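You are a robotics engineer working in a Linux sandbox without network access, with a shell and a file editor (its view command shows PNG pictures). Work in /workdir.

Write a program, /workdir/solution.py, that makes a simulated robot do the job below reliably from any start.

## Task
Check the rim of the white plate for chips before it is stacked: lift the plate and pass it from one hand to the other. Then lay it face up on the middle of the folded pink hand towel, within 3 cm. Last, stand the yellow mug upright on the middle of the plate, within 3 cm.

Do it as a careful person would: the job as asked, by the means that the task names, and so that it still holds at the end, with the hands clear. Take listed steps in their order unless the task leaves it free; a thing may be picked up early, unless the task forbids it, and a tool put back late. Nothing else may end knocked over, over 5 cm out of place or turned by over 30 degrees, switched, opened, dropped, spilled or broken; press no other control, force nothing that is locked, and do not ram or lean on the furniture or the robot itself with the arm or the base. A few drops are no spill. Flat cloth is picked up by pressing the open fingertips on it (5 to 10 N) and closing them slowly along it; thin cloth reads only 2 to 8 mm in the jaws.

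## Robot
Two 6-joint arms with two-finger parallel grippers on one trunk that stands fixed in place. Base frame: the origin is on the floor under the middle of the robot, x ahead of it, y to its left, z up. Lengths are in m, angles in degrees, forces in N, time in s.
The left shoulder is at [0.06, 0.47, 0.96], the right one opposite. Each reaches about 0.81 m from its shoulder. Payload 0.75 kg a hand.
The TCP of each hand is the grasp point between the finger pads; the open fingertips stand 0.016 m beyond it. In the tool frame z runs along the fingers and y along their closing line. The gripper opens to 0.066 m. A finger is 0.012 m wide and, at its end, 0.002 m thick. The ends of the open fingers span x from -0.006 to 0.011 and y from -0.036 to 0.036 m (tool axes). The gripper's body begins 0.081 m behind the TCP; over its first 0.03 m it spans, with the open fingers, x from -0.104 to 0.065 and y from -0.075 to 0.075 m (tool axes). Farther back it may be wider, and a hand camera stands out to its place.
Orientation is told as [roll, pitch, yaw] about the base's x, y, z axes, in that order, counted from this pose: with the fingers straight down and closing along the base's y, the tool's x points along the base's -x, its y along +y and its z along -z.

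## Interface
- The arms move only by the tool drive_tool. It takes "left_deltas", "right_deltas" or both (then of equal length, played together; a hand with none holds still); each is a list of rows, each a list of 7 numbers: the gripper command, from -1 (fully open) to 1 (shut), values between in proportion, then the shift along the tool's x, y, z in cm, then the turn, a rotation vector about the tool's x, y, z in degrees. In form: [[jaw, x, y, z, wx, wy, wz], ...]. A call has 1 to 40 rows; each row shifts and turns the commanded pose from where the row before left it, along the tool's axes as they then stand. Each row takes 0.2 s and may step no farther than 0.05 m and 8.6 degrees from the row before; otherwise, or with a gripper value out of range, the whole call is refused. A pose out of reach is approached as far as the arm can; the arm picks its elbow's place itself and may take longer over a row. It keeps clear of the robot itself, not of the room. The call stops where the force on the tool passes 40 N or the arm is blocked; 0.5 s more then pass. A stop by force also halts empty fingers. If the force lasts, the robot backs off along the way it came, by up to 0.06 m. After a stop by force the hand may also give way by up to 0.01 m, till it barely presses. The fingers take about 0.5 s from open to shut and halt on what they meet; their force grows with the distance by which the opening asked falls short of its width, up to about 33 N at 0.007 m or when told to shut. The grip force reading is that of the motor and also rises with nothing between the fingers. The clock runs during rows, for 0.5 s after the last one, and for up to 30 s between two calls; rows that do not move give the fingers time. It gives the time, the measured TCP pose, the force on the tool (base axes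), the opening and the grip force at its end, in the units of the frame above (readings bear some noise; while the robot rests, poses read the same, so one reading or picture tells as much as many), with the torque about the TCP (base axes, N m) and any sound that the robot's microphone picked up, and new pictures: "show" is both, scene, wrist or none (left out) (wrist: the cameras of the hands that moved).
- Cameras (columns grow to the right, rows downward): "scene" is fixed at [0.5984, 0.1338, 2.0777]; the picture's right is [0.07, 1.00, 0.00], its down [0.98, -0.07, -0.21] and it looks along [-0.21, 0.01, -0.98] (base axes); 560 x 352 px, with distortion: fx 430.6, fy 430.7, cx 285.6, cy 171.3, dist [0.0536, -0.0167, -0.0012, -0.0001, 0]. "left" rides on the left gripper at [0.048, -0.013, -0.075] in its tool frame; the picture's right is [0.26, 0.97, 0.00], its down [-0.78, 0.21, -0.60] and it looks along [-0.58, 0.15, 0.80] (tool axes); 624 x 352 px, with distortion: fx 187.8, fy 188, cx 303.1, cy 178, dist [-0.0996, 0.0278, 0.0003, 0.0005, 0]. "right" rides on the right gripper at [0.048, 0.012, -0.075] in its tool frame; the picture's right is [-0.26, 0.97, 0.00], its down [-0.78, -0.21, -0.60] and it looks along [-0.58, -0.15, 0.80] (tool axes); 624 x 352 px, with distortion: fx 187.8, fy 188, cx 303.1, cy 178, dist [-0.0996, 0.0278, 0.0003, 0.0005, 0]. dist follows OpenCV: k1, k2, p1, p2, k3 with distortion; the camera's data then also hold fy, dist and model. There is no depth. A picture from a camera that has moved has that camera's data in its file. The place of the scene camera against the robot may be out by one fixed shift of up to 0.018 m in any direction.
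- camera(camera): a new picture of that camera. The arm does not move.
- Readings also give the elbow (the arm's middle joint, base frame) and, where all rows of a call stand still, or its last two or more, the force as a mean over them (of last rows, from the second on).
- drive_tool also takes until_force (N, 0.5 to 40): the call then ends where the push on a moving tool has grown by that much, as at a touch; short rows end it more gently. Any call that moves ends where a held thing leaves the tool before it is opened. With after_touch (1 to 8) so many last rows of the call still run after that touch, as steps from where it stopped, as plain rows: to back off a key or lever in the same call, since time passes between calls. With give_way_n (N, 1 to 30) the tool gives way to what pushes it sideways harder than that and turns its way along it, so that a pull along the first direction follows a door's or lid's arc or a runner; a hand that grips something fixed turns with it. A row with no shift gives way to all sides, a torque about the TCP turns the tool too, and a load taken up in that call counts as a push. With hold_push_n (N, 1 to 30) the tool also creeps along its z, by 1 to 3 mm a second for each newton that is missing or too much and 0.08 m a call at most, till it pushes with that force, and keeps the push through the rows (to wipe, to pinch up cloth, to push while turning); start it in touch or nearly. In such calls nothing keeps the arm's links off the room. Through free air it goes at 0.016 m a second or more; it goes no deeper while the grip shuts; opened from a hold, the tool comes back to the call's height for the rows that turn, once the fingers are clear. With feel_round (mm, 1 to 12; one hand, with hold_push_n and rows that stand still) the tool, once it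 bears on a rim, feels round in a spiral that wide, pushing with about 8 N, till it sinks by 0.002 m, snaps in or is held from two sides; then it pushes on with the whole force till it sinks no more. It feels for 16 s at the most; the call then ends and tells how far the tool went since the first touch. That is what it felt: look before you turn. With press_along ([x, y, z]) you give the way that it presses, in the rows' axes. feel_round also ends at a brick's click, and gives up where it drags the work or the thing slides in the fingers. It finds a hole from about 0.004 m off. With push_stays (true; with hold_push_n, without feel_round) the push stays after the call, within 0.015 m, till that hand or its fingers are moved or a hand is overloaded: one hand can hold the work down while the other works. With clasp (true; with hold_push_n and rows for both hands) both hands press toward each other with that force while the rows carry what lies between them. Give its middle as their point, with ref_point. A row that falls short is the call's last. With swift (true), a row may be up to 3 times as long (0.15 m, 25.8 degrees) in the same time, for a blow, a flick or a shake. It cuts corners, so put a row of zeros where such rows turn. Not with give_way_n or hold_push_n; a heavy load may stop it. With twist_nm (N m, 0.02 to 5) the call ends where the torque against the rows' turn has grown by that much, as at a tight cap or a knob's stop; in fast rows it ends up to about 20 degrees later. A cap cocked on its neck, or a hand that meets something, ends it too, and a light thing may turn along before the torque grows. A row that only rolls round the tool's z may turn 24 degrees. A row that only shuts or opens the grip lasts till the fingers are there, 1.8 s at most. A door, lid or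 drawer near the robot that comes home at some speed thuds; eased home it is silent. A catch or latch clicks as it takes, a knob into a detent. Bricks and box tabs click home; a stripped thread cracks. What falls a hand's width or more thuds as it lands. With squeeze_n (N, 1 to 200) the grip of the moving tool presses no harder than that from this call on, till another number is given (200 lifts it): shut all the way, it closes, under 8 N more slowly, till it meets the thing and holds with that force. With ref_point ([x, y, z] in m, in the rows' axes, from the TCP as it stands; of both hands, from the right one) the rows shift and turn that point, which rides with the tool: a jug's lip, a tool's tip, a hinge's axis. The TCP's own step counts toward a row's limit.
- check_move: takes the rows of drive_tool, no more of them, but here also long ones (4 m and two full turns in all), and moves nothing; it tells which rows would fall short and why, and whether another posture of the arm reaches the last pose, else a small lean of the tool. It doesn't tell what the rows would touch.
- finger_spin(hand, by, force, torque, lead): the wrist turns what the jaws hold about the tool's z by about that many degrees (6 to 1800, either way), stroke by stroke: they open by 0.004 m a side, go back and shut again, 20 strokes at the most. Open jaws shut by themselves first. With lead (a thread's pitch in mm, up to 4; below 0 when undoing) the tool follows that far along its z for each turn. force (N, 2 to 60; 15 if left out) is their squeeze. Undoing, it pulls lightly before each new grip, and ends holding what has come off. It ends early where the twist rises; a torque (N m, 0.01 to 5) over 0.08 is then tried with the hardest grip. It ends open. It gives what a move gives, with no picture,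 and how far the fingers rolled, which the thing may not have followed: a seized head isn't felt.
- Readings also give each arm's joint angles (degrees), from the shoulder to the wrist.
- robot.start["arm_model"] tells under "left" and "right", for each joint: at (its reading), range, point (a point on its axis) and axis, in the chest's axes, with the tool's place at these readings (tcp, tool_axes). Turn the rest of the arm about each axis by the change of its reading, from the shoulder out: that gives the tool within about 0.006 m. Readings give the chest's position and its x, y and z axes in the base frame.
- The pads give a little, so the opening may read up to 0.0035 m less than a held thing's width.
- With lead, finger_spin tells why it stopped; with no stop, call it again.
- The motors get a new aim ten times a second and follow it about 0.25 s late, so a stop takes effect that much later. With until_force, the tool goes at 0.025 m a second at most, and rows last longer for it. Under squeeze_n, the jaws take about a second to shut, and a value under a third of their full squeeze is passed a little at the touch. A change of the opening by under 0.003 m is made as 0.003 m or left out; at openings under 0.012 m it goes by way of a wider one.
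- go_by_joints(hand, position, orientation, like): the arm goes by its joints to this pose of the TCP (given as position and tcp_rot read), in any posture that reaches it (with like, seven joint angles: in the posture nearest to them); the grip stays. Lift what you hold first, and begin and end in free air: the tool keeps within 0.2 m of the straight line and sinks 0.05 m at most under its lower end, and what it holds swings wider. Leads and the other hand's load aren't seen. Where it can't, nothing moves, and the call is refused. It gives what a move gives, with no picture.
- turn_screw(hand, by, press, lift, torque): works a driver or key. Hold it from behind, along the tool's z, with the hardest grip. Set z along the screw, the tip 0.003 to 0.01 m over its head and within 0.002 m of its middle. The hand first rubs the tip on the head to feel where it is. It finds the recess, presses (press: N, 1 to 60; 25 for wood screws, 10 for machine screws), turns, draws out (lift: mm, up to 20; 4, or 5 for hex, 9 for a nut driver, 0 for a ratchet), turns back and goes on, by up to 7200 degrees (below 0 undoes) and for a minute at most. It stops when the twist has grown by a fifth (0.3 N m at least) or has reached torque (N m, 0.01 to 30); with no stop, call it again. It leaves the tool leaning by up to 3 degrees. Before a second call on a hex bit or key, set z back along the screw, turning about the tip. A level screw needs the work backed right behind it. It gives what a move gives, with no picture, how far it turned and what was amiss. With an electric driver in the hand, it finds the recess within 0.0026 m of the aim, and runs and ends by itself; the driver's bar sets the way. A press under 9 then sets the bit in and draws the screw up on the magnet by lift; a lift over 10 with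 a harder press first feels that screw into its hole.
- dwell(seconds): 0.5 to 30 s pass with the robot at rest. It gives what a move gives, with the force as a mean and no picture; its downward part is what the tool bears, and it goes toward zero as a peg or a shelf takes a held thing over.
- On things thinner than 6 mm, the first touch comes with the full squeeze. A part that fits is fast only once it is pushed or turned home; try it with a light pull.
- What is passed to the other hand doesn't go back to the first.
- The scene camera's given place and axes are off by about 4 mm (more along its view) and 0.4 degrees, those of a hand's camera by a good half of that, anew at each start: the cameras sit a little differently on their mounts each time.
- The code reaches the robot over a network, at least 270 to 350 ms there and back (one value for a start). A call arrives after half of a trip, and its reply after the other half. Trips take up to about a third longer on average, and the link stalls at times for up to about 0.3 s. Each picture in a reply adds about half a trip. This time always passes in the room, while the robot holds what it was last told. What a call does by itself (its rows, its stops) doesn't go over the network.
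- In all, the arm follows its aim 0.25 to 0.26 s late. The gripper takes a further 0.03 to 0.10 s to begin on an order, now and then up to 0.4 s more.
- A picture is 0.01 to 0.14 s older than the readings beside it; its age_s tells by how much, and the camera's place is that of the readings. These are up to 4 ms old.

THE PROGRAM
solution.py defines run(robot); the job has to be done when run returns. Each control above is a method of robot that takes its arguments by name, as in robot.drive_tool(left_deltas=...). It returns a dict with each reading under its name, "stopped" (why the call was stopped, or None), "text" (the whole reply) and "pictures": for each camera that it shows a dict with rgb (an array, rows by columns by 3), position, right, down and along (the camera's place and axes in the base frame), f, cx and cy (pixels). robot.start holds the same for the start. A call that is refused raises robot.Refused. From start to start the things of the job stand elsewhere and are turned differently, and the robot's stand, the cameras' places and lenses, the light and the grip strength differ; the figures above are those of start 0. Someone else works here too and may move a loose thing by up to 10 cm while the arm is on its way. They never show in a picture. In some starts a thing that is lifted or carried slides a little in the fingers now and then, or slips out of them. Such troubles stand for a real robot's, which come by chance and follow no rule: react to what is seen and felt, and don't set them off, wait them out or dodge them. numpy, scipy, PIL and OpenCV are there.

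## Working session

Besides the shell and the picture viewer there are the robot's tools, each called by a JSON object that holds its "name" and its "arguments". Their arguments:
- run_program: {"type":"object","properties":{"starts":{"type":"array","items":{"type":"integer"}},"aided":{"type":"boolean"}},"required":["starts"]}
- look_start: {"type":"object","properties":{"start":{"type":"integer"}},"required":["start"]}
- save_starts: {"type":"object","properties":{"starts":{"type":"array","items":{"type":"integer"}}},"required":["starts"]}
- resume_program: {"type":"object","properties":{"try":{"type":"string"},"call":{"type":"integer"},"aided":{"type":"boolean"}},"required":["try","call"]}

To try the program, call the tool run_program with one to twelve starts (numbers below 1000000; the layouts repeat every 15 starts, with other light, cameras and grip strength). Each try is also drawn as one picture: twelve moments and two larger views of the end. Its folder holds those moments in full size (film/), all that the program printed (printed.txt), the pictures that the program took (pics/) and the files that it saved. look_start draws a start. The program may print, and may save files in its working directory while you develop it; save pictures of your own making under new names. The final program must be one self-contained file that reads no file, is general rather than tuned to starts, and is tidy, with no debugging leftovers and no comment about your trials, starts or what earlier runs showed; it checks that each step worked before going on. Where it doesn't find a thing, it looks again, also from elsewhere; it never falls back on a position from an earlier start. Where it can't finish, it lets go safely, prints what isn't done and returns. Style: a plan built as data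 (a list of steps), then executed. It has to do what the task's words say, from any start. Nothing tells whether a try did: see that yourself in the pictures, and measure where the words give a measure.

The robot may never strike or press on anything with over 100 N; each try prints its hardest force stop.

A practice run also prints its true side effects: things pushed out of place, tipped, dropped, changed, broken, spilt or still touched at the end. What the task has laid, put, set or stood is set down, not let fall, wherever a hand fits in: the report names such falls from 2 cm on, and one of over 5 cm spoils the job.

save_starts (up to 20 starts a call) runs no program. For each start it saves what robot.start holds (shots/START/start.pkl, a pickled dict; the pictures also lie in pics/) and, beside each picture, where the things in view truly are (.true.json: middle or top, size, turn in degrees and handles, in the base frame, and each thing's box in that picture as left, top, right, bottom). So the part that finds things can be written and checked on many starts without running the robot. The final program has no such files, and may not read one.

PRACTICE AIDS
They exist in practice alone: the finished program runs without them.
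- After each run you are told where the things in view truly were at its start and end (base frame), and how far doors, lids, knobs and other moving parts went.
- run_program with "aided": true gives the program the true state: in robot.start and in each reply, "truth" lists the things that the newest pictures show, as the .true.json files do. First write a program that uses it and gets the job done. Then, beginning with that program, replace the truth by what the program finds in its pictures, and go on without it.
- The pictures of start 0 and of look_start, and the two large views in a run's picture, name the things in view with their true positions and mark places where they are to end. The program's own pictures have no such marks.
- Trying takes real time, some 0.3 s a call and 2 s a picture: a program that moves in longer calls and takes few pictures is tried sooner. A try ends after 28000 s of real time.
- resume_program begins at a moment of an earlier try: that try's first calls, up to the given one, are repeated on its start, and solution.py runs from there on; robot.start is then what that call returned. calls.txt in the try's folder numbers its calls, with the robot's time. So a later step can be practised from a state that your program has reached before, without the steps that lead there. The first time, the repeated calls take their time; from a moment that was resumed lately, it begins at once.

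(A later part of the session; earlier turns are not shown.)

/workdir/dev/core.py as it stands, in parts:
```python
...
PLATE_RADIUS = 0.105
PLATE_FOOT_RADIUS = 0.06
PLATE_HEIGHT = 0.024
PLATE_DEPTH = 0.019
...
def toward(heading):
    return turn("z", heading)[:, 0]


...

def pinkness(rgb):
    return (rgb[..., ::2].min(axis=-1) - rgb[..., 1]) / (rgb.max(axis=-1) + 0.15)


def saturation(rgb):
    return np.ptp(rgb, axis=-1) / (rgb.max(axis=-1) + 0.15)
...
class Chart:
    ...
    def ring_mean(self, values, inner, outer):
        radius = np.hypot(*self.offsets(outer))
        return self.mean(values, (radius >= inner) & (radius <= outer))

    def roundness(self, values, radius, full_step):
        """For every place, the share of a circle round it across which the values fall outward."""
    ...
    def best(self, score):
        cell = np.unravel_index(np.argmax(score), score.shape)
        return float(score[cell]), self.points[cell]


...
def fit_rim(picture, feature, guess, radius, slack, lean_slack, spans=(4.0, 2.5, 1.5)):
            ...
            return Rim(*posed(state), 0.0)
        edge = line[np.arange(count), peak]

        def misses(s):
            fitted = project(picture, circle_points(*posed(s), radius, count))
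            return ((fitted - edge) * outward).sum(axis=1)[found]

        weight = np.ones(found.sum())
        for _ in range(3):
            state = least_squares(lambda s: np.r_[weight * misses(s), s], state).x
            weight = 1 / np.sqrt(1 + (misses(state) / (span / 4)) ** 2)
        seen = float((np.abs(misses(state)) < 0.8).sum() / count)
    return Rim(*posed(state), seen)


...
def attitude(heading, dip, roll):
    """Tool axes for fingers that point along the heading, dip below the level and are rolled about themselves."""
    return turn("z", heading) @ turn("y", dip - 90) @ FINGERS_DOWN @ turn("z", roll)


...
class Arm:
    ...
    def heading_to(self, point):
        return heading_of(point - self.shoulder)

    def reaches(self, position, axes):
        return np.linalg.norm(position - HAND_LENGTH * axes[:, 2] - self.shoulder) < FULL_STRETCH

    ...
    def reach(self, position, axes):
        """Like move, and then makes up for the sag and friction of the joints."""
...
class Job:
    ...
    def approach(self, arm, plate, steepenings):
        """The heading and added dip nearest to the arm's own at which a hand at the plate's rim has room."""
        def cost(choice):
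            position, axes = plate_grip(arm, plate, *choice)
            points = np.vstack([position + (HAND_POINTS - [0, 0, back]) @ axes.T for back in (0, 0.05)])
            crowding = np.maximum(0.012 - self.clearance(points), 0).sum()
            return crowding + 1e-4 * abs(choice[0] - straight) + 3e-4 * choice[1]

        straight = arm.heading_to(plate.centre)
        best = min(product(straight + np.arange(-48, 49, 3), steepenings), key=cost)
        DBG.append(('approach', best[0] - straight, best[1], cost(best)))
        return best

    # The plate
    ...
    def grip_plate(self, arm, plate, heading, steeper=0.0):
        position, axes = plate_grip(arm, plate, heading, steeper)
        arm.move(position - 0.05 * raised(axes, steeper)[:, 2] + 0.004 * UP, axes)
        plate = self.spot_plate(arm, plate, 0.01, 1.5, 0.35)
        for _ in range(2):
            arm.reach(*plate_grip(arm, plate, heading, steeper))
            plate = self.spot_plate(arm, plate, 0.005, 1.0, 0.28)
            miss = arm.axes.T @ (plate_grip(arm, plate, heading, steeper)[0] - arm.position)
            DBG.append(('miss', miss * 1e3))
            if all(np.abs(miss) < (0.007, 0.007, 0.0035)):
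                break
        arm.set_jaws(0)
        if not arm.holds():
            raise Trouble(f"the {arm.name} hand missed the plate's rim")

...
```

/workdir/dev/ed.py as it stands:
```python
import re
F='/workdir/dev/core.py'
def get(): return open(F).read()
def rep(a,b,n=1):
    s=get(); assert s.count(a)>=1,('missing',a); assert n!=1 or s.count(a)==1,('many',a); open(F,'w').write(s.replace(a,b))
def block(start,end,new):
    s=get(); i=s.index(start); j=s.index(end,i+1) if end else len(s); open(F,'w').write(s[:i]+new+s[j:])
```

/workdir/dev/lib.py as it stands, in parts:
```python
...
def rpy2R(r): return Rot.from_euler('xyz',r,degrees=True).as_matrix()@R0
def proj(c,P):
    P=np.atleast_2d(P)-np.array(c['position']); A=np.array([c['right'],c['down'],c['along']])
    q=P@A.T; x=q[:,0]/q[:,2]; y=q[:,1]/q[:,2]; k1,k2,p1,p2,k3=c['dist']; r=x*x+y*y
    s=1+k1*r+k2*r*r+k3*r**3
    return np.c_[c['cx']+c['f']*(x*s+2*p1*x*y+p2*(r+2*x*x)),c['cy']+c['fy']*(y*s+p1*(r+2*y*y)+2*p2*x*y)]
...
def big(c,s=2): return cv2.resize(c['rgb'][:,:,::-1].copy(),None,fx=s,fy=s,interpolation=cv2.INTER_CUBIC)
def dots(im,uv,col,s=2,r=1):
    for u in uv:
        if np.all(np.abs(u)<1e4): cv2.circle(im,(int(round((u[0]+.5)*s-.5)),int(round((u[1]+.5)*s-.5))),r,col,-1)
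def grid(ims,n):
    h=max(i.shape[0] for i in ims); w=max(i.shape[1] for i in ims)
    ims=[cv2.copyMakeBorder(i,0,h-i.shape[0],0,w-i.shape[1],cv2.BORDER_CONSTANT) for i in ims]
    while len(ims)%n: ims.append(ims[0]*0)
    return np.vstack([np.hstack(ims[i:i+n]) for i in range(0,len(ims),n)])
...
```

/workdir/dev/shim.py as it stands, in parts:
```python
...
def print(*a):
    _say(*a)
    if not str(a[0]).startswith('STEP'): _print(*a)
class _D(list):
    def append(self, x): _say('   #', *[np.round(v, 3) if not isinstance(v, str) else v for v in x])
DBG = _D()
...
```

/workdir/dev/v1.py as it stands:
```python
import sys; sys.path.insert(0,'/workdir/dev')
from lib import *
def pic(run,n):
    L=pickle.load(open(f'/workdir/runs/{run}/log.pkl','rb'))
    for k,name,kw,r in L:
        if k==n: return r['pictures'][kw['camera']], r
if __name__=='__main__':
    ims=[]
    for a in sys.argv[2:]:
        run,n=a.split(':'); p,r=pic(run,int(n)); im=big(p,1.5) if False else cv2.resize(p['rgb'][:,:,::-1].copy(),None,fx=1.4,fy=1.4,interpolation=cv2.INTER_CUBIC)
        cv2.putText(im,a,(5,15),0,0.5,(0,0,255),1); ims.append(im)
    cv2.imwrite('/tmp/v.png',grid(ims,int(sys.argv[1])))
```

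```bash
cd /workdir/dev; for r in 020_start77 020_start62; do awk '/STEP pass/{f++} f==1' ../runs/$r/trace.txt | grep -v -E "# (plate )" | cut -c1-120 | sed 's/ F\[.*//' | sed -n 15,26p; echo; done; cat v2.py | head -30; python v1.py 2 020_start62:21 020_start62:24 020_start62:27 020_start53:25
```

```text
32 cam right P[0.469,-0.026,1.031]y-113.0t1
   # spot [-0.655 10.407  6.779] [ 5.174 -3.806] 0.533
   # miss [8.301 6.469 5.688]
33 dr r 47.4 [0.4382,-0.1274,1.0378] [75.1,6.3,-44.3] [-6,-8,3] 0.0659 0.0 [2,122,-24,-21,116] 
34 dr r 48.5 [0.4397,-0.1235,1.0431] [75.3,6.3,-44.3] [-10,-9,-2] 0.0659 0.0 [2,121,-24,-20,117] 
35 cam right P[0.469,-0.026,1.031]y-113.0t1
   # spot [-4.501  0.312 -1.639] [ 5.436 -3.856] 0.608
   # miss [ 3.142 -2.873 -2.31 ]
36 dr r 51.0 [0.4397,-0.1226,1.0395] [74.6,6.1,-44.0] [-9,-9,0] 0.0039 33.1 [2,121,-25,-20,118] 
37 dr l 52.9 [0.4116,0.0432,1.0423] [-77.8,0.1,39.6] [1,2,0] 0.0659 0.1 [9,114,0,-20,90] 
38 dr l 54.8 [0.3689,0.0917,1.054] [-77.4,0.0,39.3] [8,-12,-2] 0.0659 0.0 [-3,127,0,-21,90] 
39 go l 58.2 [0.3334,0.469,1.1404] [-0.1,-3.2,-0.1] [2,-2,-8] 0.0659 0.1 [-16,92,0,101,0] 

27 cam right P[0.473,-0.028,1.027]y-113.0t1
   # spot [-6.072 17.14   8.853] [ 4.901 -6.32 ] 0.567
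   # miss [16.582  6.955  6.267]
28 dr r 41.3 [0.4422,-0.1292,1.0304] [76.9,8.1,-44.3] [-9,-8,0] 0.066 0.1 [4,123,-22,-25,116] 
29 dr r 42.3 [0.4439,-0.1266,1.0342] [76.7,8.2,-44.4] [-9,-8,-2] 0.066 0.0 [4,122,-22,-24,117] 
30 cam right P[0.473,-0.029,1.027]y-113.0t1
   # spot [-3.646 -0.24  -3.831] [ 5.25 -6.47] 0.583
   # miss [ 2.624 -3.533 -1.75 ]
31 dr r 45.0 [0.444,-0.1259,1.0335] [76.6,7.1,-44.5] [-2,-3,2] 0.0038 33.0 [4,122,-21,-24,115] 
32 dr l 46.9 [0.4113,0.0426,1.0435] [-77.7,0.2,39.6] [0,4,0] 0.0658 0.1 [9,114,0,-20,90] 
33 dr l 48.8 [0.3688,0.0914,1.0549] [-77.5,0.2,39.4] [10,-11,-3] 0.0658 0.1 [-3,126,1,-21,90] 
34 go l 52.2 [0.3342,0.4691,1.1395] [0.1,-3.1,-0.2] [2,-1,-7] 0.0658 0.0 [-16,92,0,101,0] 

import sys,re; sys.path.insert(0,'/workdir/dev')
from lib import *
from v1 import pic
import core; from core import *
core.DBG=[]
ims=[]
for a in sys.argv[2:]:
    run,n=a.split(':'); p,r=pic(run,int(n)); T=truth(r['truth'])
    g=Rim(T['plate'],UP)
    f=spot_rim(p,whiteness(raw_colours(p)),g,PLATE_RADIUS,0.015,3.0)
    print(a,np.round((f.centre-g.centre)*1e3),np.degrees(f.normal[:2]).round(1),f.seen)
    im=big(p,2); dots(im,project(p,circle_points(f.centre,f.normal,PLATE_RADIUS,120)),(0,0,255),2,2); dots(im,project(p,circle_points(g.centre,g.normal,PLATE_RADIUS,120)),(255,0,0),2,1)
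    ims.append(im[:400,300:1150])
cv2.imwrite('/tmp/v.png',grid(ims,int(sys.argv[1])))
```

View /tmp/v.png

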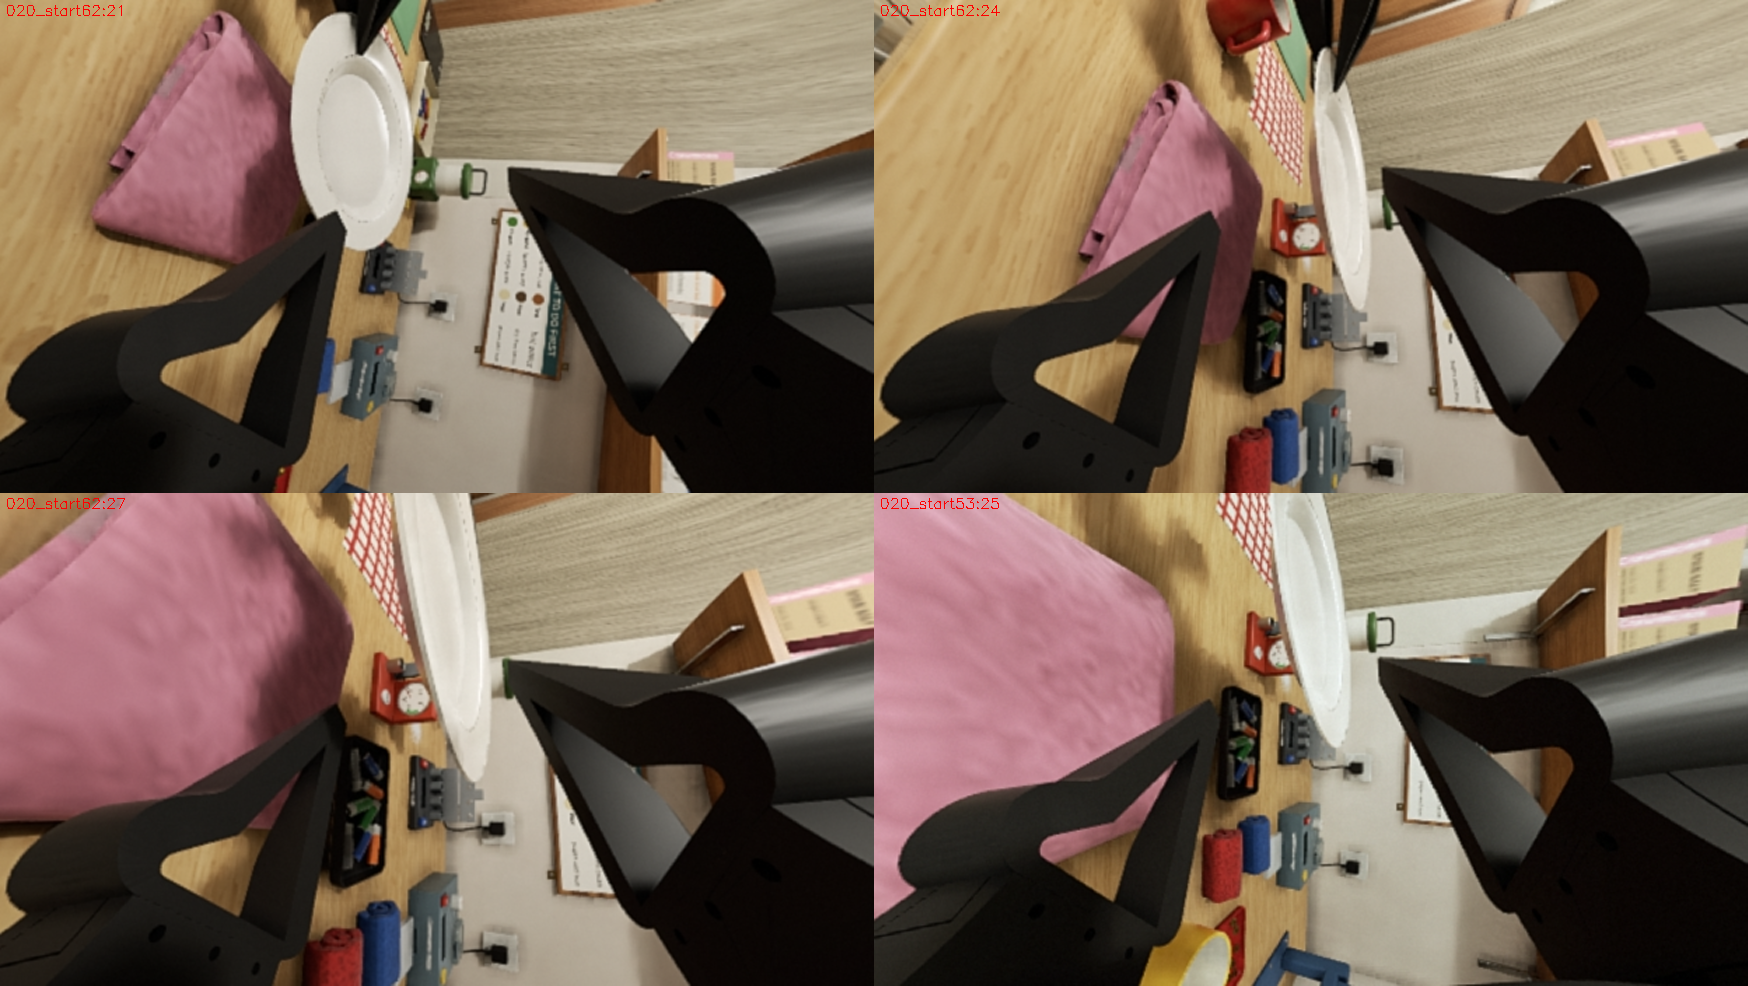

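```bash
cd /workdir/dev && python v2.py 2 020_start62:21 020_start62:24 020_start62:27 020_start62:30
```

```text
020_start62:21 [  4. -13. -13.] [ 6.9 -6.2] 0.85
020_start62:24 [ 26. -19. -15.] [-1.6 -4.7] 0.35833333333333334
020_start62:27 [ 26. -30.   3.] [ 5.6 -6. ] 0.5333333333333333
020_start62:30 [ 30. -29.  -2.] [ 5.5 -6.3] 0.575
```

View /tmp/v.png

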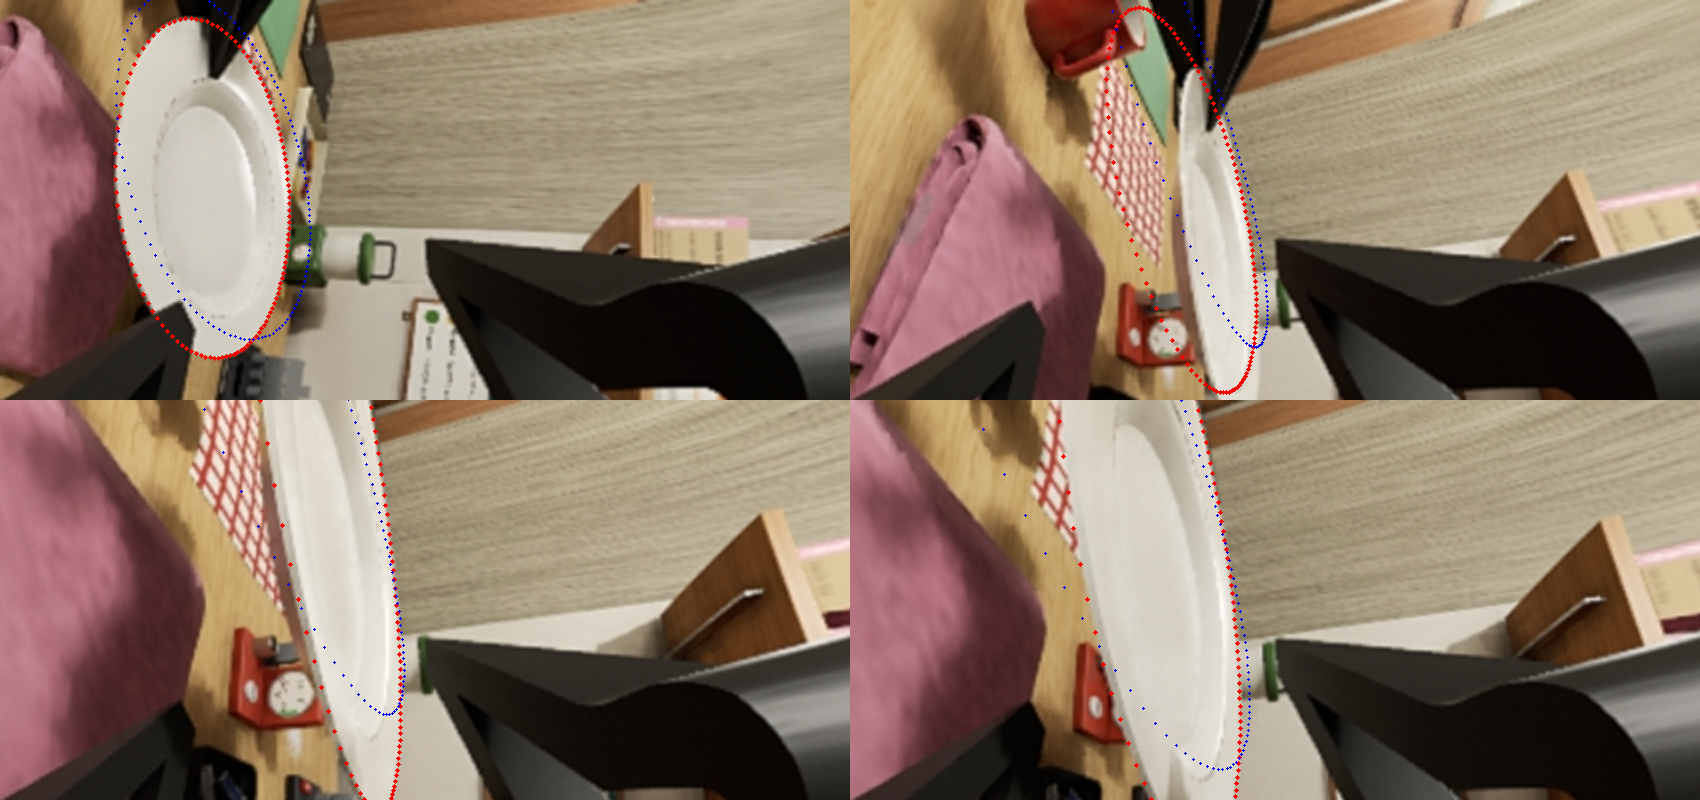

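```bash
cd /workdir/dev && python - <<'E'
from v1 import *
np.set_printoptions(precision=3,suppress=True,linewidth=200)
for run,n in (('020_start62',21),('020_start62',24),('020_start62',27),('020_start53',25)):
    p,r=pic(run,n)
    R=rpy2R(r['right_tcp_rot']) if 'right_tcp_rot' in r else None
    print(run,n,'cam',np.array(p['position']),'along',np.array(p['along']),'age',p.get('age_s'), r.get('right_position'), r.get('right_joint angles'))
    k=0
    for t in r['truth']:
        b=t.get('box') or t.get('boxes')
        if isinstance(b,dict): b=b.get('right')
        if b and k<6 and t['name'] not in ('rechargeable battery',):
            k+=1; print('   ',t['name'][:22].ljust(22),t['centre'],'boxmid',np.round([(b[0]+b[2])/2,(b[1]+b[3])/2]),'proj',np.round(proj(p,t['centre'])[0]))
    if not k: print(r['truth'][0])
E
```

```text
020_start62 21 cam [ 0.28  -0.171  1.176] along [ 0.906  0.119 -0.405] age 0.017 None None
{'name': 'plate', 'centre': [0.473, -0.028, 1.027], 'size': [0.21, 0.21, 0.024], 'yaw': -113.0, 'tilt': 1, 'foot_top_z': [1.013, 1.042]}
020_start62 24 cam [ 0.299 -0.165  1.075] along [ 0.886  0.179 -0.427] age 0.034 None None
{'name': 'plate', 'centre': [0.473, -0.028, 1.028], 'size': [0.21, 0.21, 0.024], 'yaw': -113.0, 'tilt': 1, 'foot_top_z': [1.013, 1.042]}
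020_start62 27 cam [ 0.37  -0.164  1.064] along [ 0.898  0.171 -0.406] age 0.018 None None
{'name': 'plate', 'centre': [0.473, -0.028, 1.027], 'size': [0.21, 0.21, 0.024], 'yaw': -113.0, 'tilt': 1, 'foot_top_z': [1.013, 1.042]}
020_start53 25 cam [ 0.323 -0.148  1.093] along [ 0.94   0.06  -0.335] age 0.082 None None
{'name': 'plate', 'centre': [0.511, -0.052, 1.044], 'size': [0.21, 0.21, 0.024], 'yaw': -117.0, 'tilt': 4, 'foot_top_z': [1.023, 1.065]}
```

```bash
cd /workdir/dev && python - <<'E'
from v1 import *
ims=[]
for run,n in (('020_start62',21),('020_start62',24),('020_start62',27),('020_start62',30)):
    p,r=pic(run,n); im=big(p,2)
    for t in r['truth']:
        if 'battery' in t['name'] and 'tray' not in t['name']: continue
        u=proj(p,t['centre']); dots(im,u,(255,0,0),2,5); cv2.putText(im,t['name'][:14],tuple((u[0]*2+5).astype(int)),0,0.5,(255,0,0),1)
    ims.append(im[:520,150:1000])
cv2.imwrite('/tmp/v.png',grid(ims,2))
E
```

```text
(no output)
```

View /tmp/v.png

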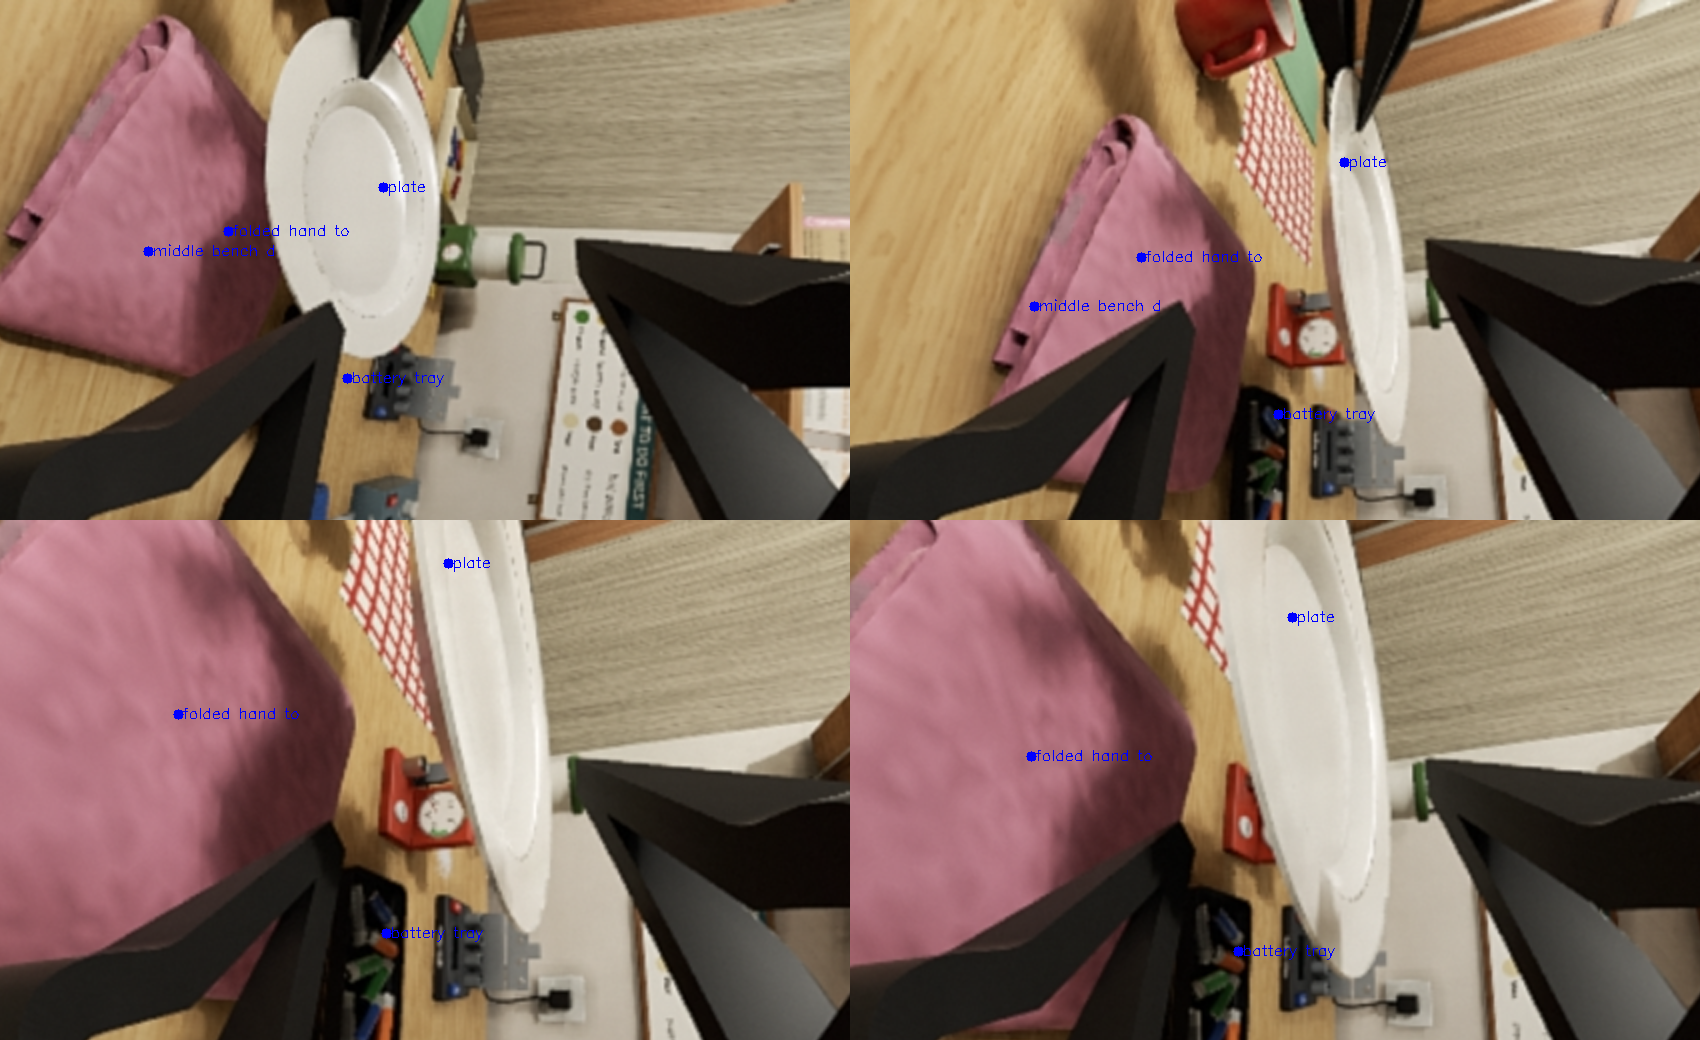

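```bash
cd /workdir/dev && python - <<'E'
from ed import *
rep('''        for _ in range(2):
            arm.reach(*plate_grip''','''        for _ in range(3):
            arm.reach(*plate_grip''')
rep('''        best = min(product(straight + np.arange(-48, 49, 3), steepenings), key=cost)
        DBG.append(('approach', best[0] - straight, best[1], cost(best)))
        return best
''','''        return min(product(straight + np.arange(-48, 49, 3), steepenings), key=cost)
''')
E
grep -v "DBG.append" core.py > final.py; awk 'length>120{print NR": "$0}' final.py; python -m pyflakes final.py 2>&1 | head; python - <<'E'
import re,ast
s=open('/workdir/dev/final.py').read()
t=ast.parse(s)
names=[n.name for n in ast.walk(t) if isinstance(n,(ast.FunctionDef,ast.ClassDef))]+re.findall(r'^([A-Z_]+) =',s,re.M)
print([n for n in names if len(re.findall(r'\b'+n+r'\b',s))<2])
E
```

```text
257:         score = chart.roundness(white, PLATE_RADIUS, 0.1) * chart.ring_mean(pale, 0.5 * PLATE_RADIUS, 0.95 * PLATE_RADIUS) ** 2
820:         return max((dip for dip in range(flattest, steepest + 1) if arm.reaches(over, attitude(arm.heading_to(over), dip, 0))),
866:         """Takes the mug low over the counter to the towel's side; if it has slid by then, sets it down for a new grip."""
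883:         for place in (arm.aim + arm.aim_axes @ hold.foot_in_tool, plate.centre - 0.05 * toward(arm.heading_to(plate.centre))):
python3.13: No module named pyflakes
['pinkness', 'run', 'PLATE_FOOT_RADIUS']
```

```bash
cd /workdir/dev && python - <<'E'
from ed import *
rep('''        score = chart.roundness(white, PLATE_RADIUS, 0.1) * chart.ring_mean(pale, 0.5 * PLATE_RADIUS, 0.95 * PLATE_RADIUS) ** 2
        candidates.append(chart.best(score))
''','''        filled = chart.ring_mean(pale, 0.5 * PLATE_RADIUS, 0.95 * PLATE_RADIUS)
        candidates.append(chart.best(chart.roundness(white, PLATE_RADIUS, 0.1) * filled ** 2))
''')
rep('''        return max((dip for dip in range(flattest, steepest + 1) if arm.reaches(over, attitude(arm.heading_to(over), dip, 0))),
                   default=flattest)
''','''        dips, heading = range(flattest, steepest + 1), arm.heading_to(over)
        return max((dip for dip in dips if arm.reaches(over, attitude(heading, dip, 0))), default=flattest)
''')
rep('''"""Takes the mug low over the counter to the towel's side; if it has slid by then, sets it down for a new grip."""''',
    '''"""Takes the mug low over the counter to the towel's side; if it has slid, sets it down for a new grip."""''')
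rep('''        for place in (arm.aim + arm.aim_axes @ hold.foot_in_tool, plate.centre - 0.05 * toward(arm.heading_to(plate.centre))):
''','''        lookout = plate.centre - 0.05 * toward(arm.heading_to(plate.centre))
        for place in (arm.aim + arm.aim_axes @ hold.foot_in_tool, lookout):
''')
rep('''def pinkness(rgb):
    return (rgb[..., ::2].min(axis=-1) - rgb[..., 1]) / (rgb.max(axis=-1) + 0.15)


''','')
rep("PLATE_FOOT_RADIUS = 0.06\n","")
E
grep -v "DBG.append" core.py > ../solution.py; awk 'length>120{print NR": "$0}' ../solution.py; grep -n -i -E "DBG|open\(|pickle|truth|trial" ../solution.py; cd .. && python -c "import solution; print(len(solution.PLAN))"; wc -l solution.py
```

```text
6
963 solution.py
```

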